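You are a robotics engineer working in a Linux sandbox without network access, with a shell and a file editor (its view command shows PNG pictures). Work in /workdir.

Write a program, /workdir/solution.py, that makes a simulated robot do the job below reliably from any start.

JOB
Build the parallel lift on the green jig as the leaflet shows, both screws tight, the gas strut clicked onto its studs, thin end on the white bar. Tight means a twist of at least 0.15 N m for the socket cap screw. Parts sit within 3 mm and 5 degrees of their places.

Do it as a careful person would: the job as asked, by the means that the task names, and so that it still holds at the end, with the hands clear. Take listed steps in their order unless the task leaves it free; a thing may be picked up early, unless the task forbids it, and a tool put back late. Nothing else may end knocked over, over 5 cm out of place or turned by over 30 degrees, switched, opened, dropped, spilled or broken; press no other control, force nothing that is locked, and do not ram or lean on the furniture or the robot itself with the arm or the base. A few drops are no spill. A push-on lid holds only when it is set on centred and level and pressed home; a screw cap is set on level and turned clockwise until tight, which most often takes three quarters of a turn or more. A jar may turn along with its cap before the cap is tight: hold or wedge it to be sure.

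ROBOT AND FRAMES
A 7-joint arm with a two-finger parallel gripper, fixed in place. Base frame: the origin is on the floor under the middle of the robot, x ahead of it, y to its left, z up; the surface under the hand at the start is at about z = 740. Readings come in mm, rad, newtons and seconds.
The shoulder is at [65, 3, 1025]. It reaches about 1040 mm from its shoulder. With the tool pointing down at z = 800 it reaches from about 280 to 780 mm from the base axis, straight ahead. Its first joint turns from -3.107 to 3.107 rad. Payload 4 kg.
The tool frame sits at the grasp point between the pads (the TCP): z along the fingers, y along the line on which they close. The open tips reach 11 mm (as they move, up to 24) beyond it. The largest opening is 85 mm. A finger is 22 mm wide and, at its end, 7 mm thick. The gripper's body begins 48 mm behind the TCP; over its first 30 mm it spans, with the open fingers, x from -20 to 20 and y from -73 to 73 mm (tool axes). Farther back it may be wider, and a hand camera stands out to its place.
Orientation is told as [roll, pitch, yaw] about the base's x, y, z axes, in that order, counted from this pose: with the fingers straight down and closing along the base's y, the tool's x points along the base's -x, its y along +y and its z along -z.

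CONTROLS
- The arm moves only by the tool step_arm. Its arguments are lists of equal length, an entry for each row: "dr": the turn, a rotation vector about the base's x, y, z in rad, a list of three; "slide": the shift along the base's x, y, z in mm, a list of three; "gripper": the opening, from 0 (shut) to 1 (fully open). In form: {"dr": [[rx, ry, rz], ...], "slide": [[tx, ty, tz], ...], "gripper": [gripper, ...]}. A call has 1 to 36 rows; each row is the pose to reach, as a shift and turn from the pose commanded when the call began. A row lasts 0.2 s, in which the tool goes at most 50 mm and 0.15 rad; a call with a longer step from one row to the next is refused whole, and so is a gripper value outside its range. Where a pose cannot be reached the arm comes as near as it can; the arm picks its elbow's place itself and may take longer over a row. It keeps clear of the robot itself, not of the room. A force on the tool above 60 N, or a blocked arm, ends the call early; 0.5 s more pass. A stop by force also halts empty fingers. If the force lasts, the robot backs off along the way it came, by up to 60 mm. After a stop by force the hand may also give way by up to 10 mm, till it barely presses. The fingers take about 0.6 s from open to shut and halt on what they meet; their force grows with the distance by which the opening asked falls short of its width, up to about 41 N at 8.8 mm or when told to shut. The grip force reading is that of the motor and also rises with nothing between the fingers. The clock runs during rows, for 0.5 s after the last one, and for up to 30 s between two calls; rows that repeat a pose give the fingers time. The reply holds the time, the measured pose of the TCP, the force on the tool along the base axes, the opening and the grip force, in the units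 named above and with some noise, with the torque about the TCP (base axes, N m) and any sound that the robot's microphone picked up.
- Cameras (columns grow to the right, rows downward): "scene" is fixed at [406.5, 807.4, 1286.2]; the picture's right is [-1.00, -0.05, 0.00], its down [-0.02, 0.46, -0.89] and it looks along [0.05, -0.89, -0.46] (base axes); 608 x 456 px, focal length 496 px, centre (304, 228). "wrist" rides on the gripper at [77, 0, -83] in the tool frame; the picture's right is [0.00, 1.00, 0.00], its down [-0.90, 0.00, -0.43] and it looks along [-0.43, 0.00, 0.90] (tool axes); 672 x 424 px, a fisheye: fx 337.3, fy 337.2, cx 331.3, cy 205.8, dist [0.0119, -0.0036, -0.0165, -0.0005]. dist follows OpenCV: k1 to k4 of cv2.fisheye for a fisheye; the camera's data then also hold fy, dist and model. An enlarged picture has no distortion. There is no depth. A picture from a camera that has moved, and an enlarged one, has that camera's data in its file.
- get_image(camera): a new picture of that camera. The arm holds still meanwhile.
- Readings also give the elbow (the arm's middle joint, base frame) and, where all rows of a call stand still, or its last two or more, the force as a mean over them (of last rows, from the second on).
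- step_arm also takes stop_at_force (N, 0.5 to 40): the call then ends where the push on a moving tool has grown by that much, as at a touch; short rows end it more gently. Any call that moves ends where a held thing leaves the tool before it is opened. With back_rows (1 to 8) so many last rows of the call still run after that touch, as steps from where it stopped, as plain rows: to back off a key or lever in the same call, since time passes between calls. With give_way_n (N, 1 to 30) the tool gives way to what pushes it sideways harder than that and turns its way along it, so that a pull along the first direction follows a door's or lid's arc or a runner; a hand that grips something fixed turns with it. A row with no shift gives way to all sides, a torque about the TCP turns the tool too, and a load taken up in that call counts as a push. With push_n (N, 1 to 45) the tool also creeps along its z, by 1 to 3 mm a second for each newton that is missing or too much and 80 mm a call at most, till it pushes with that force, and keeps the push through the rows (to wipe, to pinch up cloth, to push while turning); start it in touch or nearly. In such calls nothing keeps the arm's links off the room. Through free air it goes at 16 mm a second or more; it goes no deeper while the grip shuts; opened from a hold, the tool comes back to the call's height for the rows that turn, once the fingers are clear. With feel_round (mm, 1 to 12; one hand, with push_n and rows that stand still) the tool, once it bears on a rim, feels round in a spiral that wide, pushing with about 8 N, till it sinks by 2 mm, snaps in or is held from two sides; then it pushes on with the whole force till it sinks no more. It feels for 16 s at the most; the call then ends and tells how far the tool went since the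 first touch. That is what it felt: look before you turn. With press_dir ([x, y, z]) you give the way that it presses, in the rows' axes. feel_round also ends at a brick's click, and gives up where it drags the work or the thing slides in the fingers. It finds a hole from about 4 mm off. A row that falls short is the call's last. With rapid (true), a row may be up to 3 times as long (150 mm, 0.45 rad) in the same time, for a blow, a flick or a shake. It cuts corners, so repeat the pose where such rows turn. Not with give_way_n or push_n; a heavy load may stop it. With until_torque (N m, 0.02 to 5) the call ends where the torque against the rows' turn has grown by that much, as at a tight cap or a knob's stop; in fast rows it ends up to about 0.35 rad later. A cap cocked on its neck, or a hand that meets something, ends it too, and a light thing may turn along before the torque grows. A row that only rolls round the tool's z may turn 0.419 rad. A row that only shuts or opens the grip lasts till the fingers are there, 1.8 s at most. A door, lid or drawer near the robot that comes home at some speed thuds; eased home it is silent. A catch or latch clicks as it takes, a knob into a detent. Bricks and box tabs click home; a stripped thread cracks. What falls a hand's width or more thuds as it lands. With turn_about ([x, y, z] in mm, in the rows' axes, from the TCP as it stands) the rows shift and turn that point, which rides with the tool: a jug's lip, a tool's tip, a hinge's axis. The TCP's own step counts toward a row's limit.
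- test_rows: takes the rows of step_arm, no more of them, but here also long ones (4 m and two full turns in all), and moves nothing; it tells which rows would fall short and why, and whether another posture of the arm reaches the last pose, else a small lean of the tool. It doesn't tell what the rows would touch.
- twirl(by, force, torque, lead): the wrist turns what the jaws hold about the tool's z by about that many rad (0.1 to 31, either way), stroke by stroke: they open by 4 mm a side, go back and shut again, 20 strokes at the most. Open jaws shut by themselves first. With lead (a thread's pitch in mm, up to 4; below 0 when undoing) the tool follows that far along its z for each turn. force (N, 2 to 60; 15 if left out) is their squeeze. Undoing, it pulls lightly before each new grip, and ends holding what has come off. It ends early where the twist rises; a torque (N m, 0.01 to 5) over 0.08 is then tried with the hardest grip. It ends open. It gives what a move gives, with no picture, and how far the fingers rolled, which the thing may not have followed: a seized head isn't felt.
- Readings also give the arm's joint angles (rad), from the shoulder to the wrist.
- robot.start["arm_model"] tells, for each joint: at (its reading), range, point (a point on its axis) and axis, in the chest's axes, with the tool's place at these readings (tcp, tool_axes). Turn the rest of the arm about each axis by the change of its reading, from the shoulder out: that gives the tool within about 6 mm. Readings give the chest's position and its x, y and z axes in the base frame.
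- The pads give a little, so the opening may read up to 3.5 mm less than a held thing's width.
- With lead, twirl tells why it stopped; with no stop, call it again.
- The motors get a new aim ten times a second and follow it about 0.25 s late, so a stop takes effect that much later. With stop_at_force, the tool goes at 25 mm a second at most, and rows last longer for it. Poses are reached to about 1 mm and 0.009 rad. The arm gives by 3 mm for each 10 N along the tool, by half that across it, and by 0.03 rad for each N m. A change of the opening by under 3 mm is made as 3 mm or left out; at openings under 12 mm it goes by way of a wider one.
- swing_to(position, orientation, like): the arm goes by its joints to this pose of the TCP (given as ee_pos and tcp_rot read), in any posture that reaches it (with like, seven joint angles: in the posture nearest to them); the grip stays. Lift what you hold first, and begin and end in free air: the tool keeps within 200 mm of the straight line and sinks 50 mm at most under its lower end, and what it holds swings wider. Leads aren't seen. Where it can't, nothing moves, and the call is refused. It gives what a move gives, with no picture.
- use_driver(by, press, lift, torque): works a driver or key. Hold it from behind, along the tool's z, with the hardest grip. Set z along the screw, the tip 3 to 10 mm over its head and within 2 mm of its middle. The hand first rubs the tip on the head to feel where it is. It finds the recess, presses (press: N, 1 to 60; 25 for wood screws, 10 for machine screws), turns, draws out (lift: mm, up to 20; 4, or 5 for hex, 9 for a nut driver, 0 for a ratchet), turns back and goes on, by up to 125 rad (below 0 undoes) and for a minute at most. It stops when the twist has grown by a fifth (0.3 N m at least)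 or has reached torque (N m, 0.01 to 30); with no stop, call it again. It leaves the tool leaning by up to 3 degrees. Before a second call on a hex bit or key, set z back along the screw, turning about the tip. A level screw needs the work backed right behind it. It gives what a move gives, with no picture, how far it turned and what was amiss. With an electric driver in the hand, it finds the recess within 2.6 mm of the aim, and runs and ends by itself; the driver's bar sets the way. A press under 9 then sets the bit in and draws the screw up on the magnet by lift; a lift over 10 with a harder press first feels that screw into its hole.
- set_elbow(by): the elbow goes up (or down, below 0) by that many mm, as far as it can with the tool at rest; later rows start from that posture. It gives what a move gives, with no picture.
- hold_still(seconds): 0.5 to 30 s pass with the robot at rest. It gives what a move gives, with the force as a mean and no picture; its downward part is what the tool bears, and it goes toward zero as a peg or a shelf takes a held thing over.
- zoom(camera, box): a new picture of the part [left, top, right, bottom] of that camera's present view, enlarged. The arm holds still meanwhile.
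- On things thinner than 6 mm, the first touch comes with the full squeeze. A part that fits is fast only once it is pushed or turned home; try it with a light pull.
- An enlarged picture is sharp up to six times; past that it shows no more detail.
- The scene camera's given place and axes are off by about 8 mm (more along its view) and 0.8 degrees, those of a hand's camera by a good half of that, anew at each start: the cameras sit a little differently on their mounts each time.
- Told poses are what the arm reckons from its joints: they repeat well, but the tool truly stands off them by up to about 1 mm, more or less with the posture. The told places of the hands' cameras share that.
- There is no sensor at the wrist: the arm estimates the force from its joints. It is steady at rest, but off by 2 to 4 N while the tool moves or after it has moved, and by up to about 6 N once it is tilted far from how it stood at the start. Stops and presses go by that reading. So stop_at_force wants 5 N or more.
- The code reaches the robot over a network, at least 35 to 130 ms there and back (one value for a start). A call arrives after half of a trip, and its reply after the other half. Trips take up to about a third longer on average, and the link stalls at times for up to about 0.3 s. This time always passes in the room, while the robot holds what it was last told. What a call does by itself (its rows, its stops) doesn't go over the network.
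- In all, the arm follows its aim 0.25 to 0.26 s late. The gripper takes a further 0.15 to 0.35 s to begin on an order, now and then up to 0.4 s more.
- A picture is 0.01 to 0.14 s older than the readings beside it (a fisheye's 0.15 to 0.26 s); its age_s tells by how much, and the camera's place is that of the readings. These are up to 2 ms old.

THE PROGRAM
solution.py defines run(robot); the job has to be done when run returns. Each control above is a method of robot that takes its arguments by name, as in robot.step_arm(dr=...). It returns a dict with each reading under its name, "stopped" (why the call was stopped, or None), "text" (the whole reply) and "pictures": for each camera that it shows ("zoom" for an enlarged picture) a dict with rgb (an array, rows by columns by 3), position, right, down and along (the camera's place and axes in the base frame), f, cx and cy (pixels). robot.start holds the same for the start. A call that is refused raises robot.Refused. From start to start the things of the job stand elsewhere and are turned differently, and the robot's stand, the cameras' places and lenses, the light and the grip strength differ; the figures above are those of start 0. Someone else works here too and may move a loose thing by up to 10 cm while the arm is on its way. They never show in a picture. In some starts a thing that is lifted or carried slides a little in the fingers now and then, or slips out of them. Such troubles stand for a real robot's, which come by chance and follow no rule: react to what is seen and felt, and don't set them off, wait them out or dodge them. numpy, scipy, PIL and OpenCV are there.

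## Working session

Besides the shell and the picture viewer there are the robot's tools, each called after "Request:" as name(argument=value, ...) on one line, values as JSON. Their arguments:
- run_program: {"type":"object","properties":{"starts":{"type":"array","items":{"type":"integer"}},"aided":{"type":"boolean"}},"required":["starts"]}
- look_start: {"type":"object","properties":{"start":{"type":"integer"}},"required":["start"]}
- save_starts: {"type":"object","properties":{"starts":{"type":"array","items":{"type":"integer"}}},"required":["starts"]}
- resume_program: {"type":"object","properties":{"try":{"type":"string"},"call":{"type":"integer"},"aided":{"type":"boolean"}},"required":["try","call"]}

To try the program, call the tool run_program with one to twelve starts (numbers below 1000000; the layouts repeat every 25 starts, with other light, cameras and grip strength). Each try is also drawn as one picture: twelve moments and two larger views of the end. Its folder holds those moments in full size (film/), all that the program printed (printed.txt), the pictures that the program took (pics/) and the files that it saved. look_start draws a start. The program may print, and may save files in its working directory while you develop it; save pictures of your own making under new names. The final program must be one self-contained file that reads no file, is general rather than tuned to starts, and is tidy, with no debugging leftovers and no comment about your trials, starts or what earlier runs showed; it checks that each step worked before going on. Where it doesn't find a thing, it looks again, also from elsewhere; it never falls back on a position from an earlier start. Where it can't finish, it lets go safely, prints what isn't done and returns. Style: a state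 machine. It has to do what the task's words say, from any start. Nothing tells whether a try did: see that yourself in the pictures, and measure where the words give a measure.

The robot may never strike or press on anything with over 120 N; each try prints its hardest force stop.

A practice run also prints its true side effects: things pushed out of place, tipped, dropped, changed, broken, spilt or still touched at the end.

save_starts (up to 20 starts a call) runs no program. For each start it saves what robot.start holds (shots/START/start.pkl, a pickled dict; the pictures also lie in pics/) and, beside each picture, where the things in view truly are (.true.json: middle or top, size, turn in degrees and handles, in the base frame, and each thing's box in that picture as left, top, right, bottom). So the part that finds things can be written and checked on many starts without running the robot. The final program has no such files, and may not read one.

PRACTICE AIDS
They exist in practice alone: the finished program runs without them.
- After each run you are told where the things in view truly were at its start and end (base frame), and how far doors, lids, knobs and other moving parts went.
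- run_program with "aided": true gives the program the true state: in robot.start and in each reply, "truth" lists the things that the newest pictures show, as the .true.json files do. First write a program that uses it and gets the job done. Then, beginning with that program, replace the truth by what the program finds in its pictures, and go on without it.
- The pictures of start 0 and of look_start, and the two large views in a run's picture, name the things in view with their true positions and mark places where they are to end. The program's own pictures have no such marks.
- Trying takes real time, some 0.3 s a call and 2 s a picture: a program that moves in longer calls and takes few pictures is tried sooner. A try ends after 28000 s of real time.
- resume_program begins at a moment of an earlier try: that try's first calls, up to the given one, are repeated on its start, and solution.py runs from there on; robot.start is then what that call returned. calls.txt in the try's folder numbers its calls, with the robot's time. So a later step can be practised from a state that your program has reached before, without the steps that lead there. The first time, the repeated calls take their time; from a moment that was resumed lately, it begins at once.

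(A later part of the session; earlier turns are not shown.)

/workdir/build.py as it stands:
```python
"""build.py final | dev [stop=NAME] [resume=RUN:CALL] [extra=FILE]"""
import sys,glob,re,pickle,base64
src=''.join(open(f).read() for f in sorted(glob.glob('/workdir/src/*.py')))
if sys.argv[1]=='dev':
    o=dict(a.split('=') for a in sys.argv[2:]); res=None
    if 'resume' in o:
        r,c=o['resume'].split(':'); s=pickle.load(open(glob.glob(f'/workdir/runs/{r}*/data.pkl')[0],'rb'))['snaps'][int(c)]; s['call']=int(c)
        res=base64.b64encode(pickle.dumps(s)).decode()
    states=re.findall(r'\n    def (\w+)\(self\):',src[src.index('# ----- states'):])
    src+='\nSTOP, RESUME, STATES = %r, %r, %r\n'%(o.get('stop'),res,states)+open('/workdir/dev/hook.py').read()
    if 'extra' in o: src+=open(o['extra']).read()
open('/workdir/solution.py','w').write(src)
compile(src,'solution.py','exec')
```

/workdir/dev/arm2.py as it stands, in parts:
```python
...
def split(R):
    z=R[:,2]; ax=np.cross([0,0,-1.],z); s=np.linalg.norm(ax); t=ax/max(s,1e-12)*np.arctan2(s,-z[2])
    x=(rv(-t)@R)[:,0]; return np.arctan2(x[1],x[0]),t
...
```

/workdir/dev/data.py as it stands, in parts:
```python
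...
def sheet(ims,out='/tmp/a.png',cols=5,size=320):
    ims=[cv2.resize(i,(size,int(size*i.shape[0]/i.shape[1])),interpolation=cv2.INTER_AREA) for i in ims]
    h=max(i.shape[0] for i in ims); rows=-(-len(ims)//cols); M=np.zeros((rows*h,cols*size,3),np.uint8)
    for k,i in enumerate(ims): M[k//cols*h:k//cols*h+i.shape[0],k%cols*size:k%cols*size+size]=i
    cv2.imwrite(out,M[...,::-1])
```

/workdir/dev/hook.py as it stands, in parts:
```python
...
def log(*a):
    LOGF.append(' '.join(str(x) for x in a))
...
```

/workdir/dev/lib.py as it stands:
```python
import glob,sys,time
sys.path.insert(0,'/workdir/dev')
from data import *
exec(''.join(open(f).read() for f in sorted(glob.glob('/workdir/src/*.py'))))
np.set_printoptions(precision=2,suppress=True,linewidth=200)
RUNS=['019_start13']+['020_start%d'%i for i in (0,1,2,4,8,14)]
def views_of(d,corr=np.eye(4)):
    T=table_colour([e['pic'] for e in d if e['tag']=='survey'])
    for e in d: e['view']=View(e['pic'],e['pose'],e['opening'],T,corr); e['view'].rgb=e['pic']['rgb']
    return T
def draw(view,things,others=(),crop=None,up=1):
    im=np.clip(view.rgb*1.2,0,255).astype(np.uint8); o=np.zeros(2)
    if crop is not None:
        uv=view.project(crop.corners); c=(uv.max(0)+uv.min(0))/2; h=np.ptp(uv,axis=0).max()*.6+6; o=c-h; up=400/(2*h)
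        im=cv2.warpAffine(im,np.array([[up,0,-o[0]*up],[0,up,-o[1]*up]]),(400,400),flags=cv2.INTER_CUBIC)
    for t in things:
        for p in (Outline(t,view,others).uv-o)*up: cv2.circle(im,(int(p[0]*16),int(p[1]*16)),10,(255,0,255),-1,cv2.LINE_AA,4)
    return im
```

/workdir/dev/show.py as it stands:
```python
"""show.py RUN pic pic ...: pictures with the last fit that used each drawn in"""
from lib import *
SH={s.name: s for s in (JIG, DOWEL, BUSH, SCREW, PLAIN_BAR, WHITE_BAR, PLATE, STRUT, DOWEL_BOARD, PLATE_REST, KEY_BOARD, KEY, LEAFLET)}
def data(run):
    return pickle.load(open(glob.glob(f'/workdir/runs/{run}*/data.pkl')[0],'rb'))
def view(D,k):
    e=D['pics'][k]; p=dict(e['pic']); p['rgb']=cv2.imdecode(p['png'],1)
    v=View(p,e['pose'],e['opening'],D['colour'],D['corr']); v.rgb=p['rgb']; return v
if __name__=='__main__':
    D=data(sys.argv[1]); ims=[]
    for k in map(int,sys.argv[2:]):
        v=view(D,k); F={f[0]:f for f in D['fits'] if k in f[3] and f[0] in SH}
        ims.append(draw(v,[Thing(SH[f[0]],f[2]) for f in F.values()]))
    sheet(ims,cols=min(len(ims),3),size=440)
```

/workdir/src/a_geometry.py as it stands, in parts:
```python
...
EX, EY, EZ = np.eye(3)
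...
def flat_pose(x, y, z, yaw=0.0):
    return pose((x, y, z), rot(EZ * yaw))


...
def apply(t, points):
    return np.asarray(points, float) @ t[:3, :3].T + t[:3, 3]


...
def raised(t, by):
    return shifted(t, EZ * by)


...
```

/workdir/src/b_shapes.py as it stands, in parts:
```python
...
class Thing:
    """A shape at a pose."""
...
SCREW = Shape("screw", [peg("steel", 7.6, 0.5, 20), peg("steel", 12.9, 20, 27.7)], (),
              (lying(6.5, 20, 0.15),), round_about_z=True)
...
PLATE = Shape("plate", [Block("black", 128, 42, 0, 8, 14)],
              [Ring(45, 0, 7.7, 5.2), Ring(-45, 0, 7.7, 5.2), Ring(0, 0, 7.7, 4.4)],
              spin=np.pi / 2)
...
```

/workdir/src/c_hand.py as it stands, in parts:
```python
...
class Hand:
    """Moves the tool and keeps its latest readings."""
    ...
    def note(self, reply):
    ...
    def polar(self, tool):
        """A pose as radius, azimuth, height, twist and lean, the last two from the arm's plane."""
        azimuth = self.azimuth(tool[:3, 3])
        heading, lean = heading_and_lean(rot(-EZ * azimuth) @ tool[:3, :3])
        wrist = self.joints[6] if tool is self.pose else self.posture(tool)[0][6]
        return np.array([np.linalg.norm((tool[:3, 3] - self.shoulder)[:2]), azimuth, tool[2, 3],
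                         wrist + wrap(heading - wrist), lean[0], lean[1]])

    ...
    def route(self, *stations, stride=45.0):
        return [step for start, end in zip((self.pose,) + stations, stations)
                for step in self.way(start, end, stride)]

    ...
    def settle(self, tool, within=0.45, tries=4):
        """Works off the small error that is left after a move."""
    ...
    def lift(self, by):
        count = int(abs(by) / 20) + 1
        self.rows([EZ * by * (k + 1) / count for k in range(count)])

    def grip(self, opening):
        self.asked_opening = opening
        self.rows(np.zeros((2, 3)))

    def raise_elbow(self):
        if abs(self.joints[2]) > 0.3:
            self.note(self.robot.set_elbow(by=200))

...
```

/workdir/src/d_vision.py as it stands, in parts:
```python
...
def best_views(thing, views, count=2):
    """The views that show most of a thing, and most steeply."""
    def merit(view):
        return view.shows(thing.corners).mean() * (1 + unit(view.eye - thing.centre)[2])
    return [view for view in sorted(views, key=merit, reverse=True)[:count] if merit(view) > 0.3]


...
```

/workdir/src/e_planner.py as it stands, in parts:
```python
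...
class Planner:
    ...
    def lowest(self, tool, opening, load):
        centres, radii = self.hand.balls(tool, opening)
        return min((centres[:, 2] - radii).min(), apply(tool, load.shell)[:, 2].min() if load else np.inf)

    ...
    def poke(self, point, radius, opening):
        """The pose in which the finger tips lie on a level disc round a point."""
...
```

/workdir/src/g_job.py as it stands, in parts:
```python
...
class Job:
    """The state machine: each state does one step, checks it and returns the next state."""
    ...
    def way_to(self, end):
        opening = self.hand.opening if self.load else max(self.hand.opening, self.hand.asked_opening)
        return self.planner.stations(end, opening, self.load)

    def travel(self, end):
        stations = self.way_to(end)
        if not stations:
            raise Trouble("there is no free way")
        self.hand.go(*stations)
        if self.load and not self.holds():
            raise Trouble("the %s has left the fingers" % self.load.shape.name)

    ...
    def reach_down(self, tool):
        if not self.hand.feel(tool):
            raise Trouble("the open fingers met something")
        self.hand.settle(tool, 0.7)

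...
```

Request:
run_program(starts=[6,7,9,10,11,12], aided=true)

```text
start 6: the program ran to its end; ended at 1393 s after 849 calls; force stops 0; side effects: none; picture: runs/030_start6/film.png
truly, at the start (base frame, mm): ground pivot dowel middle [498.0, 285.0, 769.0], turned -83.0 degrees; flanged bush middle [585.0, 61.0, 753.0], turned -63.0 degrees; ground pivot dowel middle [504.0, 236.0, 769.0], turned -83.0 degrees; flanged bush middle [629.0, 57.0, 753.0], turned -2.0 degrees; ground pivot dowel middle [510.0, 186.0, 769.0], turned -83.0 degrees; flanged bush middle [504.0, 24.0, 753.0], turned -114.0 degrees; ground pivot dowel middle [515.0, 136.0, 769.0], turned -83.0 degrees; flanged bush middle [449.0, 21.0, 753.0], turned -99.0 degrees; plain lift bar middle [442.0, -184.0, 750.0], turned -86.0 degrees; studded lift bar middle [744.0, 242.0, 760.0], turned 49.0 degrees; lift side plate middle [597.0, -490.0, 760.0], turned 3.0 degrees; lift side plate middle [669.0, -487.0, 760.0], turned 3.0 degrees; socket cap screw middle [546.0, -420.0, 745.0], turned 124.0 degrees; socket cap screw middle [491.0, -311.0, 745.0], turned 150.0 degrees; short gas strut middle [775.0, -420.0, 749.0], turned 94.0 degrees; pin and bush board middle [535.0, 214.0, 747.0], turned -83.0 degrees
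truly, at the end (base frame, mm): ground pivot dowel middle [562.0, -274.0, 773.0], turned -128.0 degrees; ground pivot dowel middle [638.0, -26.0, 773.0], turned -105.0 degrees; ground pivot dowel middle [728.0, -26.0, 774.0], turned -104.0 degrees; ground pivot dowel middle [652.0, -275.0, 773.0], turned -128.0 degrees; plain lift bar middle [600.0, -150.0, 770.0], turned 73.0 degrees; studded lift bar middle [689.0, -150.0, 780.0], turned -107.0 degrees; lift side plate middle [683.0, -26.0, 790.0], turned 90.0 degrees; lift side plate middle [607.0, -274.0, 790.0], turned 90.0 degrees; socket cap screw middle [607.0, -274.0, 788.0], turned -155.0 degrees; socket cap screw middle [683.0, -26.0, 788.0], turned 101.0 degrees; short gas strut middle [668.0, -145.0, 800.0], turned -90.0 degrees; pin and bush board middle [534.0, 213.0, 747.0], turned -83.0 degrees
solution.py:1890: RuntimeWarning: invalid value encountered in arccos
  log('      HELD', t['name'], 'at', t['centre'], 'in tool', (t['centre'] - c) @ T[:3, :3], 'yaw', t['yaw'], 'tilt', t['tilt'], 'belief tilt %.0f' % np.degrees(np.arccos((T @ JOB[0].load.pose)[2, 2])))
The lift is built.

start 7: the program ran to its end; ended at 1692 s after 1007 calls; force stops 0; side effects: none; picture: runs/030_start7/film.png
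truly, at the start (base frame, mm): ground pivot dowel middle [505.0, 197.0, 769.0], turned -89.0 degrees; flanged bush middle [458.0, -40.0, 753.0], turned -27.0 degrees; ground pivot dowel middle [506.0, 147.0, 769.0], turned -89.0 degrees; flanged bush middle [468.0, 163.0, 753.0], turned -76.0 degrees; ground pivot dowel middle [507.0, 97.0, 769.0], turned -89.0 degrees; flanged bush middle [477.0, 264.0, 753.0], turned -76.0 degrees; ground pivot dowel middle [507.0, 47.0, 769.0], turned -89.0 degrees; flanged bush middle [654.0, -44.0, 753.0], turned 139.0 degrees; plain lift bar middle [468.0, -286.0, 750.0], turned -68.0 degrees; studded lift bar middle [715.0, 149.0, 760.0], turned -123.0 degrees; lift side plate middle [630.0, -567.0, 760.0], turned 1.0 degrees; lift side plate middle [702.0, -566.0, 760.0], turned 1.0 degrees; socket cap screw middle [546.0, -477.0, 745.0], turned 115.0 degrees; socket cap screw middle [483.0, -504.0, 745.0], turned -157.0 degrees; short gas strut middle [835.0, -596.0, 749.0], turned 168.0 degrees; pin and bush board middle [534.0, 122.0, 747.0], turned -89.0 degrees
truly, at the end (base frame, mm): ground pivot dowel middle [728.0, -126.0, 773.0], turned -111.0 degrees; ground pivot dowel middle [638.0, -126.0, 773.0], turned -123.0 degrees; ground pivot dowel middle [563.0, -374.0, 773.0], turned 78.0 degrees; ground pivot dowel middle [652.0, -374.0, 773.0], turned -111.0 degrees; plain lift bar middle [600.0, -250.0, 770.0], turned -107.0 degrees; studded lift bar middle [690.0, -250.0, 780.0], turned -107.0 degrees; lift side plate middle [683.0, -125.0, 790.0], turned 90.0 degrees; lift side plate middle [608.0, -374.0, 790.0], turned 90.0 degrees; socket cap screw middle [683.0, -126.0, 788.0], turned 125.0 degrees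; socket cap screw middle [607.0, -374.0, 788.0], turned -130.0 degrees; short gas strut middle [668.0, -245.0, 800.0], turned -90.0 degrees; pin and bush board middle [534.0, 123.0, 747.0], turned -89.0 degrees
aim: the arm did not get where it was sent (stopped in row 7: the held thing left the tool; the commanded pose is now the measured one)
The lift is built.

start 9: the program ran to its end; ended at 780 s after 470 calls; force stops 0; side effects: none; picture: runs/030_start9/film.png
truly, at the start (base frame, mm): ground pivot dowel middle [437.0, 420.0, 769.0], turned -90.0 degrees; flanged bush middle [597.0, 229.0, 753.0], turned -129.0 degrees; ground pivot dowel middle [437.0, 370.0, 769.0], turned -90.0 degrees; flanged bush middle [606.0, 379.0, 753.0], turned -62.0 degrees; ground pivot dowel middle [437.0, 320.0, 769.0], turned -90.0 degrees; flanged bush middle [583.0, 492.0, 753.0], turned -49.0 degrees; ground pivot dowel middle [437.0, 270.0, 769.0], turned -90.0 degrees; flanged bush middle [482.0, 206.0, 753.0], turned 33.0 degrees; plain lift bar middle [402.0, -24.0, 750.0], turned 87.0 degrees; studded lift bar middle [664.0, 391.0, 760.0], turned -87.0 degrees; lift side plate middle [535.0, -323.0, 760.0], turned 6.0 degrees; lift side plate middle [606.0, -316.0, 760.0], turned 6.0 degrees; socket cap screw middle [669.0, -204.0, 745.0], turned -75.0 degrees; socket cap screw middle [474.0, -200.0, 745.0], turned -100.0 degrees; short gas strut middle [774.0, -361.0, 749.0], turned 86.0 degrees; pin and bush board middle [465.0, 345.0, 747.0], turned -90.0 degrees
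truly, at the end (base frame, mm): ground pivot dowel middle [588.0, 124.0, 773.0], turned -113.0 degrees; flanged bush middle [597.0, 229.0, 753.0], turned -129.0 degrees; ground pivot dowel middle [678.0, 124.0, 773.0], turned -113.0 degrees; flanged bush middle [606.0, 379.0, 753.0], turned -62.0 degrees; ground pivot dowel middle [602.0, -124.0, 773.0], turned -158.0 degrees; flanged bush middle [583.0, 492.0, 753.0], turned -49.0 degrees; ground pivot dowel middle [512.0, -124.0, 773.0], turned -176.0 degrees; flanged bush middle [482.0, 206.0, 753.0], turned 33.0 degrees; plain lift bar middle [551.0, 2.0, 770.0], turned -107.0 degrees; studded lift bar middle [664.0, 391.0, 760.0], turned -87.0 degrees; lift side plate middle [535.0, -323.0, 760.0], turned 6.0 degrees; lift side plate middle [606.0, -316.0, 760.0], turned 6.0 degrees; socket cap screw middle [669.0, -204.0, 745.0], turned -75.0 degrees; socket cap screw middle [474.0, -200.0, 745.0], turned -100.0 degrees; short gas strut middle [774.0, -361.0, 749.0], turned 86.0 degrees; side plate rest middle [570.0, -319.0, 748.0], turned -84.0 degrees
centre_bar: the plain bar is not seen on its dowels
centre_bar: the plain bar is not seen on its dowels
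centre_bar: the plain bar is not seen on its dowels
centre_bar: the plain bar is not seen on its dowels
centre_bar: the plain bar is not seen on its dowels
centre_bar: the plain bar is not seen on its dowels
centre_bar: the plain bar is not seen on its dowels
centre_bar: the plain bar is not seen on its dowels
centre_bar: the plain bar is not seen on its dowels
Not done: plain bar, white bar, bush 1, bush 2, bush 3, bush 4, plate 1, plate 2, screw 1, screw 2, strut

start 10: the program ran to its end; ended at 884 s after 534 calls; force stops 0; side effects: none; picture: runs/030_start10/film.png
truly, at the start (base frame, mm): ground pivot dowel middle [456.0, 417.0, 769.0], turned -94.0 degrees; flanged bush middle [497.0, 187.0, 753.0], turned 135.0 degrees; ground pivot dowel middle [452.0, 367.0, 769.0], turned -94.0 degrees; flanged bush middle [695.0, 133.0, 753.0], turned 17.0 degrees; ground pivot dowel middle [449.0, 317.0, 769.0], turned -94.0 degrees; flanged bush middle [406.0, 187.0, 753.0], turned -24.0 degrees; ground pivot dowel middle [445.0, 267.0, 769.0], turned -94.0 degrees; flanged bush middle [449.0, -1.0, 753.0], turned -10.0 degrees; plain lift bar middle [380.0, -15.0, 750.0], turned 97.0 degrees; studded lift bar middle [637.0, 312.0, 760.0], turned -111.0 degrees; lift side plate middle [539.0, -350.0, 760.0], turned 0.0 degrees; lift side plate middle [611.0, -350.0, 760.0], turned 0.0 degrees; socket cap screw middle [665.0, -285.0, 745.0], turned 151.0 degrees; socket cap screw middle [418.0, -239.0, 745.0], turned 151.0 degrees; short gas strut middle [731.0, -290.0, 749.0], turned -102.0 degrees; pin and bush board middle [478.0, 340.0, 747.0], turned -94.0 degrees
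truly, at the end (base frame, mm): ground pivot dowel middle [588.0, 74.0, 773.0], turned -145.0 degrees; flanged bush middle [497.0, 187.0, 753.0], turned 135.0 degrees; ground pivot dowel middle [678.0, 74.0, 773.0], turned -140.0 degrees; flanged bush middle [695.0, 133.0, 753.0], turned 17.0 degrees; ground pivot dowel middle [602.0, -174.0, 773.0], turned -163.0 degrees; flanged bush middle [406.0, 187.0, 753.0], turned -24.0 degrees; ground pivot dowel middle [512.0, -174.0, 773.0], turned -162.0 degrees; flanged bush middle [449.0, -1.0, 753.0], turned -10.0 degrees; plain lift bar middle [551.0, -50.0, 770.0], turned -107.0 degrees; studded lift bar middle [641.0, -48.0, 780.0], turned 73.0 degrees; lift side plate middle [539.0, -350.0, 760.0], turned 0.0 degrees; lift side plate middle [611.0, -350.0, 760.0], turned 0.0 degrees; socket cap screw middle [665.0, -285.0, 745.0], turned 151.0 degrees; socket cap screw middle [418.0, -239.0, 745.0], turned 151.0 degrees; short gas strut middle [731.0, -290.0, 749.0], turned -102.0 degrees; side plate rest middle [575.0, -350.0, 748.0], turned -90.0 degrees
inspect: the dowel is not where it was seen
centre_bar: the white bar is not seen on its dowels
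centre_bar: the white bar is not seen on its dowels
centre_bar: the white bar is not seen on its dowels
centre_bar: the white bar is not seen on its dowels
centre_bar: the white bar is not seen on its dowels
centre_bar: the white bar is not seen on its dowels
centre_bar: the white bar is not seen on its dowels
centre_bar: the white bar is not seen on its dowels
centre_bar: the white bar is not seen on its dowels
Not done: white bar, bush 1, bush 2, bush 3, bush 4, plate 1, plate 2, screw 1, screw 2, strut

start 11: the program ran to its end; ended at 1456 s after 876 calls; force stops 0; side effects: none; picture: runs/030_start11/film.png
truly, at the start (base frame, mm): ground pivot dowel middle [448.0, 118.0, 769.0], turned -90.0 degrees; flanged bush middle [453.0, -116.0, 753.0], turned -164.0 degrees; ground pivot dowel middle [448.0, 68.0, 769.0], turned -90.0 degrees; flanged bush middle [435.0, 165.0, 753.0], turned 44.0 degrees; ground pivot dowel middle [448.0, 18.0, 769.0], turned -90.0 degrees; flanged bush middle [603.0, 149.0, 753.0], turned -120.0 degrees; ground pivot dowel middle [448.0, -32.0, 769.0], turned -90.0 degrees; flanged bush middle [376.0, -227.0, 753.0], turned 66.0 degrees; plain lift bar middle [433.0, -294.0, 750.0], turned -86.0 degrees; studded lift bar middle [734.0, 67.0, 760.0], turned -64.0 degrees; lift side plate middle [534.0, -646.0, 760.0], turned 9.0 degrees; lift side plate middle [605.0, -635.0, 760.0], turned 9.0 degrees; socket cap screw middle [518.0, -500.0, 745.0], turned 134.0 degrees; socket cap screw middle [447.0, -484.0, 745.0], turned -61.0 degrees; short gas strut middle [798.0, -578.0, 749.0], turned -168.0 degrees; pin and bush board middle [476.0, 43.0, 747.0], turned -90.0 degrees
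truly, at the end (base frame, mm): ground pivot dowel middle [602.0, -424.0, 773.0], turned -158.0 degrees; ground pivot dowel middle [512.0, -424.0, 773.0], turned -134.0 degrees; ground pivot dowel middle [678.0, -176.0, 773.0], turned -112.0 degrees; ground pivot dowel middle [588.0, -176.0, 773.0], turned -112.0 degrees; plain lift bar middle [550.0, -300.0, 770.0], turned -107.0 degrees; studded lift bar middle [639.0, -300.0, 780.0], turned 73.0 degrees; lift side plate middle [633.0, -176.0, 790.0], turned 90.0 degrees; lift side plate middle [557.0, -424.0, 790.0], turned 90.0 degrees; socket cap screw middle [557.0, -424.0, 788.0], turned -159.0 degrees; socket cap screw middle [633.0, -176.0, 788.0], turned 92.0 degrees; short gas strut middle [617.0, -295.0, 800.0], turned -91.0 degrees; pin and bush board middle [476.0, 43.0, 747.0], turned -90.0 degrees
The lift is built.

start 12: the program ran to its end; ended at 1451 s after 861 calls; force stops 0; side effects: none; picture: runs/030_start12/film.png
truly, at the start (base frame, mm): ground pivot dowel middle [498.0, 259.0, 769.0], turned -87.0 degrees; flanged bush middle [667.0, 249.0, 753.0], turned -72.0 degrees; ground pivot dowel middle [501.0, 209.0, 769.0], turned -87.0 degrees; flanged bush middle [519.0, 45.0, 753.0], turned -104.0 degrees; ground pivot dowel middle [503.0, 159.0, 769.0], turned -87.0 degrees; flanged bush middle [508.0, 402.0, 753.0], turned 89.0 degrees; ground pivot dowel middle [506.0, 109.0, 769.0], turned -87.0 degrees; flanged bush middle [440.0, 97.0, 753.0], turned -162.0 degrees; plain lift bar middle [446.0, -133.0, 750.0], turned -85.0 degrees; studded lift bar middle [745.0, 186.0, 760.0], turned -100.0 degrees; lift side plate middle [571.0, -443.0, 760.0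], turned 6.0 degrees; lift side plate middle [643.0, -435.0, 760.0], turned 6.0 degrees; socket cap screw middle [480.0, -316.0, 745.0], turned 86.0 degrees; socket cap screw middle [729.0, -353.0, 745.0], turned 11.0 degrees; short gas strut middle [759.0, -517.0, 749.0], turned -98.0 degrees; pin and bush board middle [530.0, 186.0, 747.0], turned -87.0 degrees
truly, at the end (base frame, mm): ground pivot dowel middle [652.0, -274.0, 773.0], turned -131.0 degrees; ground pivot dowel middle [638.0, -26.0, 773.0], turned -108.0 degrees; ground pivot dowel middle [728.0, -26.0, 773.0], turned -109.0 degrees; ground pivot dowel middle [562.0, -275.0, 773.0], turned -131.0 degrees; plain lift bar middle [600.0, -151.0, 770.0], turned 73.0 degrees; studded lift bar middle [690.0, -150.0, 780.0], turned -107.0 degrees; lift side plate middle [683.0, -26.0, 790.0], turned 90.0 degrees; lift side plate middle [607.0, -275.0, 790.0], turned 90.0 degrees; socket cap screw middle [683.0, -26.0, 788.0], turned 122.0 degrees; socket cap screw middle [607.0, -274.0, 788.0], turned 94.0 degrees; short gas strut middle [668.0, -145.0, 800.0], turned -90.0 degrees; pin and bush board middle [530.0, 186.0, 747.0], turned -87.0 degrees
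aim: the arm did not get where it was sent (stopped in row 1: the held thing left the tool; the commanded pose is now the measured one)
The lift is built.
```

```bash
cd /workdir; for s in 9 10; do grep -B2 "!! centre_bar" runs/030_start$s/log.txt | grep fit | head -6 | cut -c1-150; done; for s in 7 12; do echo; grep -B9 -A5 "!! aim" runs/030_start$s/log.txt | grep -v TEXT| cut -c1-160; done
```

```text
      fit r3.0 f- dowel [ 512.03 -123.95  773.06] yaw -0.1 sc 0.07 sh 0.36 wk 0.18 share 0.62 moved [-0.11  0.11  0.  ] turn 0.0 pics [37]
      fit r4.5 f2 plain bar [552.13   1.88 769.56] yaw -107.1 sc 0.24 sh 0.45 wk 0.34 share 0.29 moved [1.66 1.7  0.  ] turn 0.0 pics [37]
      fit r3.0 f- dowel [ 511.87 -123.74  773.06] yaw -0.1 sc 0.06 sh 0.36 wk 0.19 share 0.62 moved [-0.27  0.31  0.  ] turn 0.0 pics [48]
      fit r4.5 f2 plain bar [551.97   2.1  769.56] yaw -107.1 sc 0.25 sh 0.45 wk 0.34 share 0.29 moved [1.5  1.92 0.  ] turn 0.0 pics [48]
      fit r3.0 f- dowel [ 512.07 -123.85  773.06] yaw -0.1 sc 0.06 sh 0.36 wk 0.18 share 0.62 moved [-0.07  0.21  0.  ] turn 0.0 pics [59]
      fit r4.5 f2 plain bar [552.17   2.   769.56] yaw -107.1 sc 0.26 sh 0.45 wk 0.34 share 0.29 moved [1.7  1.82 0.  ] turn 0.0 pics [59]
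      fit r3.0 f- dowel [ 602.23 -174.12  772.42] yaw -0.0 sc 0.07 sh 0.34 wk 0.16 share 0.62 moved [-0.36  0.35  0.  ] turn 0.0 pics [54]
      fit r4.5 f2 white bar [641.62 -48.65 778.52] yaw -107.0 sc 0.25 sh 0.47 wk 0.38 share 0.21 moved [0.87 1.45 0.  ] turn 0.0 pics [54]
      fit r3.0 f- dowel [ 602.16 -174.06  772.42] yaw -0.0 sc 0.14 sh 0.34 wk 0.18 share 0.62 moved [-0.43  0.42  0.  ] turn 0.0 pics [65]
      fit r4.5 f2 white bar [641.52 -48.57 778.52] yaw -107.0 sc 0.25 sh 0.47 wk 0.39 share 0.21 moved [0.78 1.53 0.  ] turn 0.0 pics [65]
      fit r3.0 f- dowel [ 602.24 -173.83  772.42] yaw -0.0 sc 0.10 sh 0.33 wk 0.17 share 0.62 moved [-0.35  0.65  0.  ] turn 0.0 pics [76]
      fit r4.5 f2 white bar [641.64 -48.35 778.52] yaw -107.0 sc 0.21 sh 0.46 wk 0.37 share 0.21 moved [0.89 1.75 0.  ] turn 0.0 pics [76]

   #222 step_arm n5  pos [506.4  97.6 825.7] F [0.  0.  0.4] w 24.0 j2 -0.21  
   #223 step_arm n12 {'stop_at_force': 8.0} pos [506.3  98.2 794.4] F [-0.8  0.3  1.1] w 24.0 j2 -0.19  
   #224 step_arm n2  pos [506.3  98.1 794.4] F [-0.7  0.4  1. ] w 10.0 j2 -0.19  
   #225 step_arm n1  pos [506.   97.5 810. ] F [ 0.9  0.4 -1.4] w 10.0 j2 -0.20  
      HELD ground pivot dowel at [506.0, 97.0, 785.0] in tool [ 0.06  0.46 -0.2 ] yaw -89.0 tilt 0 belief tilt 0
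== aim dowel 4 after call 225
   #226 step_arm n19  pos [556.6 -57.8 865.8] F [-0.2  0.3 -0.6] w 0.0 j2 -0.12 stopped in row 7: the held thing left the tool; the commanded pose is now the me
      HELD ground pivot dowel at [572.0, 9.0, 745.0] in tool [ 10.97 -67.1   95.94] yaw -92.0 tilt 90 belief tilt 0
!! aim Trouble('the arm did not get where it was sent (stopped in row 7: the held thing left the tool; the commanded pose is now the measured one)')
== recover dowel 4 after call 226
== survey dowel 4 after call 226
   #227 step_arm n15  pos [ 314.9 -257.5  995.1] F [ 0.3 -0.5  0.1] w 84.8 j2 0.14  
   #228 zoom pic31
   #229 step_arm n10  pos [ 404.2 -111.9  995. ] F [-0.3 -2.6  0.5] w 84.8 j2 -0.09  

   #259 step_arm n5  pos [ 445.9 -132.6  789.4] F [-0.8 -0.3  1.8] w 42.4 j2 0.04  
   #260 step_arm n10 {'stop_at_force': 8.0} pos [ 446.7 -132.5  766.1] F [ 0.3 -1.9  2. ] w 42.4 j2 0.04  
   #261 step_arm n2  pos [ 446.3 -132.3  765.3] F [-0.9 -0.6  1.8] w 28.1 j2 0.04  
   #262 step_arm n1  pos [ 445.1 -132.5  782.6] F [ 1.  -1.4 -1.1] w 29.9 j2 0.05  
      HELD plain lift bar at [448.0, -132.0, 750.0] in tool [-0.4  -3.29 15.6 ] yaw -85.0 tilt 0 belief tilt 1
== aim plain bar after call 262
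   #263 step_arm n28  pos [ 447.  -132.7  789.8] F [-1.  -0.1 -1.3] w 0.0 j2 0.05 stopped in row 1: the held thing left the tool; the commanded pose is now the 
      HELD plain lift bar at [451.0, -132.0, 750.0] in tool [-0.51 -4.17 22.82] yaw -85.0 tilt 0 belief tilt 0
!! aim Trouble('the arm did not get where it was sent (stopped in row 1: the held thing left the tool; the commanded pose is now the measured one)')
== recover plain bar after call 263
   #264 step_arm n3  pos [ 446.7 -132.3  841.8] F [ 0.7 -0.8 -1.6] w 0.0 j2 0.07  
== survey plain bar after call 264
   #265 step_arm n14  pos [ 314.9 -257.3  994.5] F [0.4 1.2 0.4] w 85.3 j2 0.05  
   #266 zoom pic36
```

```bash
cd /workdir; cat > dev/held.py <<'EOF'
import sys,re,glob,numpy as np
for f in sorted(glob.glob('/workdir/runs/%s*/log.txt'%sys.argv[1])):
    cur=call=''; last=None; n=0
    for l in open(f):
        if l.startswith('== '):
            cur=l[3:].split(' after')[0]
            if cur.startswith('take'): last=None; n+=1
        if l.startswith('   #'): call=l.split()[0]
        m=re.search(r'HELD (.*?) at \[(.*?)\] in tool \[(.*?)\] yaw (\S+) tilt (\S+) belief tilt (\S+)',l)
        if m:
            v=np.array([float(x) for x in m.group(3).split()]); t=float(m.group(5))-np.nan_to_num(float(m.group(6)))
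            if np.linalg.norm(v)>40: continue
            s=np.r_[v,t/2]
            if last is None: last=np.zeros(4)
            if np.abs(s-last).max()>2.2 and not (cur.startswith('insert') and 'bush' in cur):
                print(f.split('/')[-2],call,cur,v.round(1),'tilt',m.group(5),'vs',m.group(6)); last=s
    print(f.split('/')[-2],n,'takes')
EOF
python dev/held.py 030
```

```text
030_start10 6 takes
030_start11 #690 insert screw 1 [5.2 0.5 2.4] tilt 0 vs 0
030_start11 #750 insert screw 2 [-4.1  0.1  3.2] tilt 0 vs 0
030_start11 #785 drag strut [ 2.9 -0.   6.1] tilt 0 vs 0
030_start11 17 takes
030_start12 #262 take plain bar [-0.4 -3.3 15.6] tilt 0 vs 1
030_start12 #263 aim plain bar [-0.5 -4.2 22.8] tilt 0 vs 0
030_start12 #295 aim plain bar [-1.   0.2  3.3] tilt 0 vs 0
030_start12 #335 aim white bar [-1.1  0.3  3.7] tilt 0 vs 0
030_start12 #712 insert screw 1 [4.2 0.5 2.4] tilt 0 vs 0
030_start12 #767 insert screw 2 [-0.8  1.   2.8] tilt 2 vs 0
030_start12 #774 insert screw 2 [3.6 1.2 3.1] tilt 0 vs 0
030_start12 #815 insert strut [ 1.4 -0.9 -2.8] tilt 0 vs 0
030_start12 17 takes
030_start6 #710 insert screw 1 [-4.8  0.4  1.8] tilt 0 vs 0
030_start6 #753 insert screw 2 [4.1 0.4 1.5] tilt 0 vs 0
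030_start6 #792 aim strut [ 0.7 -0.3 -2.8] tilt 20 vs 20
030_start6 15 takes
030_start7 #112 insert dowel 2 [1.1 0.3 6.7] tilt 0 vs 0
030_start7 #264 leave_on_table dowel 4 [-2.4 -0.8 -0.1] tilt 90 vs 90
030_start7 #274 aim dowel 4 [ 0.4 -0.8  1.6] tilt 179 vs 0
030_start7 #285 insert dowel 4 [ 0.8 -0.4  0.2] tilt 174 vs 1
030_start7 #827 insert screw 1 [5.7 0.  3. ] tilt 0 vs 0
030_start7 #894 insert screw 2 [-5.4  0.7  2. ] tilt 0 vs 0
030_start7 19 takes
030_start9 5 takes
```

```bash
cd /workdir; grep -B3 "!! inspect" runs/030_start10/log.txt | cut -c1-150; cat > dev/fitstats.py <<'EOF'
import sys,re,glob,collections,numpy as np
S=collections.defaultdict(list)
for f in sorted(sum((glob.glob('/workdir/runs/%s*/log.txt'%a) for a in sys.argv[1:]),[])):
    for l in open(f):
        if l.startswith('== '): cur=l.split()[1]
        m=re.search(r'fit r(\S+) f(\S+) (.*?) \[.* sc (\S+) sh (\S+) wk (\S+) share (\S+)',l)
        if m and not (cur=='inspect' and m[1]=='3.0'): S[cur,m[1],m[2],m[3]].append((float(m[4]),float(m[5])))
for k in sorted(S):
    a=np.array(S[k]); p=lambda x:' '.join('%.2f'%v for v in np.r_[np.sort(x)[:3],np.median(x)])
    print('%-40s n%3d  sc %s | sh %s | sum %s'%(' '.join(k),len(a),p(a[:,0]),p(a[:,1]),p(a.sum(1))))
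EOF
python dev/fitstats.py 028 030
```

```text
   #101 step_arm n12  pos [ 613.5 -258.8  895.9] F [ 0.5 -0.2 -0.9] w 24.1 j2 -0.09  
   #102 zoom pic21
      fit r7.0 f- dowel [ 675.54 -282.01  768.42] yaw 0.0 sc 0.77 sh 0.21 wk 0.19 share 1.00 moved [5.92 0.4  0.  ] turn 0.0 pics [21]
!! inspect Trouble('the dowel is not where it was seen')
aim 0.5 1 bush                           n 40  sc 0.51 0.56 0.56 0.61 | sh 0.14 0.16 0.16 0.23 | sum 0.72 0.74 0.75 0.84
aim 0.5 1 dowel                          n 48  sc 0.00 0.00 0.00 0.32 | sh 0.08 0.10 0.15 0.27 | sum 0.27 0.28 0.29 0.62
aim 0.5 1 plain bar                      n 12  sc 0.51 0.52 0.52 0.55 | sh 0.16 0.16 0.17 0.21 | sum 0.69 0.71 0.71 0.76
aim 0.5 1 plate                          n 20  sc 0.40 0.44 0.50 0.61 | sh 0.23 0.24 0.25 0.34 | sum 0.67 0.78 0.79 0.94
aim 0.5 1 screw                          n 20  sc 0.00 0.01 0.02 0.11 | sh 0.11 0.12 0.12 0.15 | sum 0.17 0.18 0.18 0.25
aim 0.5 1 strut                          n  9  sc 0.19 0.19 0.21 0.24 | sh 0.17 0.19 0.19 0.22 | sum 0.36 0.41 0.43 0.45
aim 0.5 1 white bar                      n 11  sc 0.51 0.53 0.55 0.58 | sh 0.12 0.14 0.15 0.25 | sum 0.63 0.72 0.72 0.82
aim 1.8 2 mark                           n 88  sc 0.00 0.00 0.00 0.00 | sh 0.45 0.46 0.46 0.56 | sum 0.45 0.46 0.46 0.56
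aim 4.0 2 dowel                          n 40  sc 0.05 0.05 0.06 0.17 | sh 0.37 0.40 0.41 0.44 | sum 0.48 0.48 0.48 0.61
aim 4.0 2 jig                            n 68  sc 0.30 0.35 0.41 0.83 | sh 0.22 0.33 0.34 0.44 | sum 0.52 0.75 0.76 1.24
aim 4.0 2 plate                          n 20  sc 0.09 0.19 0.21 0.25 | sh 0.31 0.31 0.32 0.35 | sum 0.40 0.52 0.53 0.61
aim 5.0 4 bush                           n 39  sc 0.59 0.61 0.62 0.69 | sh 0.37 0.38 0.38 0.41 | sum 0.99 1.02 1.02 1.11
aim 5.0 4 dowel                          n 47  sc 0.00 0.00 0.00 0.33 | sh 0.25 0.33 0.34 0.41 | sum 0.39 0.40 0.48 0.73
aim 5.0 5 bush                           n  1  sc 0.88 0.88 | sh 0.64 0.64 | sum 1.52 1.52
aim 5.0 5 dowel                          n  1  sc 0.21 0.21 | sh 0.39 0.39 | sum 0.60 0.60
aim 5.0 5 plain bar                      n 12  sc 0.51 0.52 0.53 0.57 | sh 0.29 0.30 0.30 0.32 | sum 0.83 0.84 0.84 0.90
aim 5.0 5 plate                          n 20  sc 0.40 0.43 0.51 0.61 | sh 0.40 0.40 0.42 0.47 | sum 0.80 0.83 0.94 1.08
aim 5.0 5 screw                          n 20  sc 0.03 0.04 0.09 0.16 | sh 0.17 0.17 0.17 0.22 | sum 0.20 0.21 0.32 0.38
aim 5.0 5 strut                          n  9  sc 0.12 0.19 0.21 0.25 | sh 0.21 0.22 0.23 0.31 | sum 0.34 0.47 0.47 0.51
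aim 5.0 5 white bar                      n 11  sc 0.49 0.54 0.54 0.59 | sh 0.21 0.24 0.28 0.31 | sum 0.73 0.80 0.82 0.89
centre_bar 3.0 - dowel                   n 93  sc 0.01 0.03 0.04 0.15 | sh 0.33 0.33 0.33 0.42 | sum 0.40 0.40 0.41 0.56
centre_bar 4.5 2 plain bar               n 54  sc 0.17 0.19 0.20 0.29 | sh 0.41 0.44 0.45 0.47 | sum 0.65 0.65 0.66 0.76
centre_bar 4.5 2 white bar               n 39  sc 0.15 0.16 0.16 0.23 | sh 0.46 0.46 0.46 0.53 | sum 0.65 0.67 0.67 0.75
find_jig 25.0 4 jig                      n 24  sc 0.76 0.76 0.77 0.84 | sh 0.45 0.45 0.45 0.51 | sum 1.21 1.22 1.22 1.35
inspect 7.0 - bush                       n 41  sc 0.62 0.82 0.83 0.84 | sh 0.45 0.59 0.61 0.64 | sum 1.07 1.42 1.44 1.48
inspect 7.0 - dowel                      n 51  sc 0.77 0.83 0.85 0.94 | sh 0.21 0.28 0.36 0.54 | sum 0.98 1.13 1.22 1.48
inspect 7.0 - plain bar                  n 14  sc 0.77 0.88 0.88 0.88 | sh 0.47 0.49 0.50 0.57 | sum 1.27 1.35 1.37 1.45
inspect 7.0 - plate                      n 21  sc 0.68 0.68 0.70 0.92 | sh 0.48 0.61 0.62 0.68 | sum 1.16 1.35 1.36 1.59
inspect 7.0 - screw                      n 28  sc 0.50 0.60 0.64 0.77 | sh 0.16 0.17 0.19 0.22 | sum 0.66 0.81 0.82 0.99
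inspect 7.0 - strut                      n 14  sc 0.34 0.71 0.73 0.78 | sh 0.19 0.24 0.26 0.30 | sum 0.53 0.95 1.03 1.07
inspect 7.0 - white bar                  n 11  sc 0.86 0.86 0.87 0.87 | sh 0.53 0.58 0.58 0.60 | sum 1.40 1.44 1.45 1.48
take 0.5 - bush                          n 41  sc 0.00 0.60 0.73 0.75 | sh 0.05 0.39 0.40 0.45 | sum 0.05 1.06 1.14 1.21
take 0.5 - dowel                         n 50  sc 0.28 0.28 0.28 0.31 | sh 0.26 0.32 0.32 0.38 | sum 0.60 0.61 0.62 0.70
take 0.5 - plain bar                     n 14  sc 0.00 0.83 0.88 0.89 | sh 0.02 0.59 0.59 0.61 | sum 0.02 1.44 1.48 1.50
take 0.5 - plate                         n 21  sc 0.50 0.60 0.65 0.77 | sh 0.53 0.54 0.58 0.64 | sum 1.04 1.18 1.18 1.38
take 0.5 - screw                         n 28  sc 0.50 0.60 0.62 0.71 | sh 0.16 0.16 0.16 0.19 | sum 0.66 0.78 0.80 0.92
take 0.5 - strut                         n 13  sc 0.00 0.59 0.70 0.75 | sh 0.02 0.26 0.29 0.36 | sum 0.02 0.85 1.00 1.13
take 0.5 - white bar                     n 11  sc 0.87 0.88 0.88 0.88 | sh 0.43 0.46 0.47 0.55 | sum 1.31 1.35 1.36 1.43
take 3.0 3 bush                          n 40  sc 0.36 0.72 0.80 0.81 | sh 0.30 0.43 0.44 0.51 | sum 0.66 1.24 1.24 1.32
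take 3.0 3 dowel                         n 48  sc 0.52 0.61 0.62 0.64 | sh 0.33 0.34 0.35 0.43 | sum 0.96 0.97 0.98 1.08
take 3.0 4 bush                          n  1  sc 0.70 0.70 | sh 0.41 0.41 | sum 1.11 1.11
take 3.0 4 dowel                         n  2  sc 0.90 0.90 0.90 | sh 0.27 0.39 0.33 | sum 1.17 1.29 1.23
take 3.0 4 plain bar                     n 14  sc 0.45 0.85 0.94 0.94 | sh 0.35 0.49 0.50 0.55 | sum 0.80 1.37 1.43 1.49
take 3.0 4 plate                         n 21  sc 0.65 0.68 0.73 0.83 | sh 0.50 0.58 0.60 0.64 | sum 1.18 1.25 1.36 1.45
take 3.0 4 screw                         n 28  sc 0.52 0.68 0.68 0.75 | sh 0.16 0.16 0.17 0.20 | sum 0.68 0.86 0.86 0.96
take 3.0 4 strut                         n 13  sc 0.51 0.73 0.73 0.81 | sh 0.22 0.26 0.29 0.31 | sum 0.73 0.99 1.02 1.12
take 3.0 4 white bar                     n 11  sc 0.93 0.93 0.93 0.93 | sh 0.50 0.51 0.52 0.55 | sum 1.44 1.44 1.45 1.49
```

```bash
cd /workdir; cat > solution.py <<'EOF'
import cv2
def run(robot):
    def look(tag):
        o = robot.zoom(camera='wrist', box=[240, 170, 420, 350])
        cv2.imwrite('my_%s.png' % tag, o['pictures']['zoom']['rgb'][..., ::-1])
        print(tag, [(t['centre'], t['tilt'], t['yaw']) for t in o['truth'] if 'cap screw' in t['name']])
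    def rows(z, w, n=2):
        o = robot.step_arm(dr=[[0, 0, 0]] * n, slide=[[0, 0, z * (k + 1) / n] for k in range(n)], gripper=[w / 85] * n)
        print(o['ee_pos'], o['width'], o['stopped'], o.get('heard'), [(t['centre'], t['tilt']) for t in o['truth'] if 'cap screw' in t['name']])
    look('a'); rows(0, 27); look('b'); rows(20, 27); look('c')
EOF
```

```text
(no output)
```

Request:
resume_program(try="028_start5", call=726, aided=true)

```text
start 5: the program ran to its end; ended at 1168 s after 5 calls; force stops 0; side effects: none; picture: runs/031_start5/film.png
truly, at the start (base frame, mm): ground pivot dowel middle [412.0, 359.0, 769.0], turned -83.0 degrees; flanged bush middle [657.0, 138.0, 753.0], turned -97.0 degrees; ground pivot dowel middle [418.0, 309.0, 769.0], turned -83.0 degrees; flanged bush middle [437.0, 138.0, 753.0], turned -170.0 degrees; ground pivot dowel middle [424.0, 259.0, 769.0], turned -83.0 degrees; flanged bush middle [398.0, 80.0, 753.0], turned -18.0 degrees; ground pivot dowel middle [430.0, 210.0, 769.0], turned -83.0 degrees; flanged bush middle [731.0, -98.0, 753.0], turned 162.0 degrees; plain lift bar middle [430.0, -133.0, 750.0], turned -93.0 degrees; studded lift bar middle [579.0, 236.0, 760.0], turned -97.0 degrees; lift side plate middle [586.0, -407.0, 760.0], turned -21.0 degrees; lift side plate middle [653.0, -432.0, 760.0], turned -21.0 degrees; socket cap screw middle [504.0, -416.0, 745.0], turned 109.0 degrees; socket cap screw middle [761.0, -293.0, 745.0], turned -6.0 degrees; short gas strut middle [831.0, -414.0, 749.0], turned 74.0 degrees; pin and bush board middle [449.0, 288.0, 747.0], turned -83.0 degrees
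truly, at the end (base frame, mm): flanged bush middle [588.0, 25.0, 773.0], turned -119.0 degrees; ground pivot dowel middle [588.0, 25.0, 773.0], turned -124.0 degrees; flanged bush middle [678.0, 24.0, 773.0], turned 168.0 degrees; ground pivot dowel middle [512.0, -224.0, 773.0], turned -151.0 degrees; flanged bush middle [512.0, -224.0, 773.0], turned -63.0 degrees; ground pivot dowel middle [602.0, -224.0, 773.0], turned -128.0 degrees; flanged bush middle [602.0, -225.0, 773.0], turned -175.0 degrees; plain lift bar middle [550.0, -99.0, 770.0], turned 73.0 degrees; studded lift bar middle [640.0, -100.0, 780.0], turned -107.0 degrees; lift side plate middle [633.0, 25.0, 790.0], turned 90.0 degrees; lift side plate middle [557.0, -224.0, 790.0], turned 90.0 degrees; socket cap screw middle [557.0, -224.0, 795.0], turned -143.0 degrees; socket cap screw middle [633.0, 24.0, 788.0], turned 153.0 degrees; short gas strut middle [831.0, -414.0, 749.0], turned 74.0 degrees; side plate rest middle [620.0, -420.0, 748.0], turned -111.0 degrees; screw and key board middle [425.0, -429.0, 751.0], turned -97.0 degrees
a [([558.0, -223.0, 801.0], 1, -142.0), ([633.0, 24.0, 788.0], 0, 153.0)]
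[539.8, -230.4, 818.0] 26.8 None None [([557.0, -224.0, 795.0], 0), ([633.0, 24.0, 788.0], 0)]
b [([557.0, -224.0, 795.0], 0, -143.0), ([633.0, 24.0, 788.0], 0, 153.0)]
[539.2, -230.3, 837.1] 26.8 None None [([557.0, -224.0, 795.0], 0), ([633.0, 24.0, 788.0], 0)]
c [([557.0, -224.0, 795.0], 0, -143.0), ([633.0, 24.0, 788.0], 0, 153.0)]
```

```bash
cd /workdir; cat > dev/x3.py <<'EOF'

_rows = Hand.rows
def rows(h, *a, **k):
    o = _rows(h, *a, **k); print(h.place, 'lean/head', h.polar(h.pose)[3:], 'j', h.joints[[2, 4, 6]], [(t['centre'], t['tilt']) for t in o['truth'] if 'cap screw' in t['name'] and t['centre'][1] < -100]); return o
Hand.rows = rows
_choose = Job.choose
def choose(j):
    h = j.hand
    j.robot.zoom(camera='wrist', box=[240, 170, 420, 350])
    h.grip(27); h.lift(20)
    h.raise_elbow(); print('elbow', h.place, [(t['centre'], t['tilt']) for t in h.reply['truth'] if 'cap screw' in t['name']])
    j.slot = slot = j.slots[13]
    tool = j.planner.poke(apply(slot.pose, EZ * 28.5), 0, 26)
    h.asked_opening = 26
    print('stations', [t[:3, 3] for t in j.way_to(raised(tool, 14))])
    R = h.route(*j.way_to(raised(tool, 14))); print(len(R), 'lowest', np.array([j.planner.lowest(t, 26, None) for t in R[::3]]))
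    j.travel(raised(tool, 14)); h.settle(raised(tool, 14)); j.reach_down(tool)
    o = h.note(j.robot.twirl(by=1, force=15, torque=.25, lead=1.25)); print(o['stopped'], [(t['centre'], t['tilt']) for t in o['truth'] if 'cap screw' in t['name']])
Job.choose = choose
EOF
python build.py dev resume=028_start5:728 extra=dev/x3.py
```

```text
(no output)
```

Request:
resume_program(try="028_start5", call=726, aided=true)

```text
start 5: the program ran to its end; ended at 1191 s after 11 calls; force stops 0; side effects: none; picture: runs/032_start5/film.png
truly, at the start (base frame, mm): ground pivot dowel middle [412.0, 359.0, 769.0], turned -83.0 degrees; flanged bush middle [657.0, 138.0, 753.0], turned -97.0 degrees; ground pivot dowel middle [418.0, 309.0, 769.0], turned -83.0 degrees; flanged bush middle [437.0, 138.0, 753.0], turned -170.0 degrees; ground pivot dowel middle [424.0, 259.0, 769.0], turned -83.0 degrees; flanged bush middle [398.0, 80.0, 753.0], turned -18.0 degrees; ground pivot dowel middle [430.0, 210.0, 769.0], turned -83.0 degrees; flanged bush middle [731.0, -98.0, 753.0], turned 162.0 degrees; plain lift bar middle [430.0, -133.0, 750.0], turned -93.0 degrees; studded lift bar middle [579.0, 236.0, 760.0], turned -97.0 degrees; lift side plate middle [586.0, -407.0, 760.0], turned -21.0 degrees; lift side plate middle [653.0, -432.0, 760.0], turned -21.0 degrees; socket cap screw middle [504.0, -416.0, 745.0], turned 109.0 degrees; socket cap screw middle [761.0, -293.0, 745.0], turned -6.0 degrees; short gas strut middle [831.0, -414.0, 749.0], turned 74.0 degrees; pin and bush board middle [449.0, 288.0, 747.0], turned -83.0 degrees
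truly, at the end (base frame, mm): ground pivot dowel middle [512.0, -224.0, 773.0], turned -151.0 degrees; flanged bush middle [512.0, -224.0, 773.0], turned -63.0 degrees; ground pivot dowel middle [602.0, -224.0, 773.0], turned -128.0 degrees; flanged bush middle [602.0, -225.0, 773.0], turned -175.0 degrees; plain lift bar middle [550.0, -99.0, 770.0], turned 73.0 degrees; studded lift bar middle [640.0, -100.0, 780.0], turned -107.0 degrees; lift side plate middle [633.0, 25.0, 790.0], turned 90.0 degrees; lift side plate middle [557.0, -224.0, 790.0], turned 90.0 degrees; socket cap screw middle [557.0, -224.0, 795.0], turned 160.0 degrees; socket cap screw middle [633.0, 24.0, 788.0], turned 153.0 degrees; short gas strut middle [831.0, -414.0, 749.0], turned 74.0 degrees; side plate rest middle [620.0, -420.0, 748.0], turned -111.0 degrees; screw and key board middle [425.0, -429.0, 751.0], turned -97.0 degrees; t-handle hex key middle [419.0, -479.0, 795.0], turned -97.0 degrees; lift leaflet middle [868.0, -33.0, 873.0], turned -87.0 degrees
[ 539.8 -230.4  818. ] lean/head [-2.31  0.87 -0.78] j [-0.38 -1.57 -0.14] [([557.0, -224.0, 795.0], 0)]
[ 539.2 -230.4  837.9] lean/head [-2.31  0.87 -0.78] j [-0.38 -1.56 -0.19] [([557.0, -224.0, 795.0], 0)]
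elbow [ 539.6 -230.5  837.8] [([557.0, -224.0, 795.0], 0), ([633.0, 24.0, 788.0], 0)]
stations [array([ 539.6 , -230.5 ,  886.95]), array([ 556.97, -223.83,  839.48])]
29 lowest [791.   822.32 837.1  840.92 834.51 829.78 826.26 822.47 818.98 816.37]
[ 557.5 -224.1  839. ] lean/head [ 0. -0.  0.] j [ 0.25 -0.21  0.16] [([557.0, -224.0, 795.0], 0)]
[ 556.4 -223.7  839.4] lean/head [ 0. -0.  0.] j [ 0.25 -0.21  0.16] [([557.0, -224.0, 795.0], 0)]
[ 556.3 -223.8  839.5] lean/head [-0.  0. -0.] j [ 0.25 -0.21  0.16] [([557.0, -224.0, 795.0], 0)]
[ 557.4 -223.2  839.2] lean/head [-0.01  0.   -0.  ] j [ 0.25 -0.21  0.16] [([557.0, -224.0, 795.0], 0)]
[ 557.2 -224.1  840.2] lean/head [ 0. -0.  0.] j [ 0.25 -0.21  0.16] [([557.0, -224.0, 795.0], 0)]
[ 557.  -224.2  825.4] lean/head [-0. -0. -0.] j [ 0.25 -0.21  0.16] [([557.0, -224.0, 795.0], 0)]
None [([557.0, -224.0, 795.0], 0), ([633.0, 24.0, 788.0], 0)]
```

```bash
cd /workdir; grep -A14 "== find_parts screw 2" runs/028_start5/log.txt | grep "^       screw \[" | tail -16 | grep -v "sc 1.00"; cd dev; cat > t14.py <<'EOF'
from show import *
D=data('028_start5'); ims=[]
t=Thing(SCREW,flat_pose(536,-230,793.5,0)@SCREW.rests[0]); big=Thing(PLATE,flat_pose(545,-228,793))
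V=[view(D,k) for k in range(89,99)]
for v in best_views(t,V,4): ims.append(draw(v,[],crop=big))
sheet(ims,cols=4,size=330)
EOF
python t14.py
```

```text
(no output)
```

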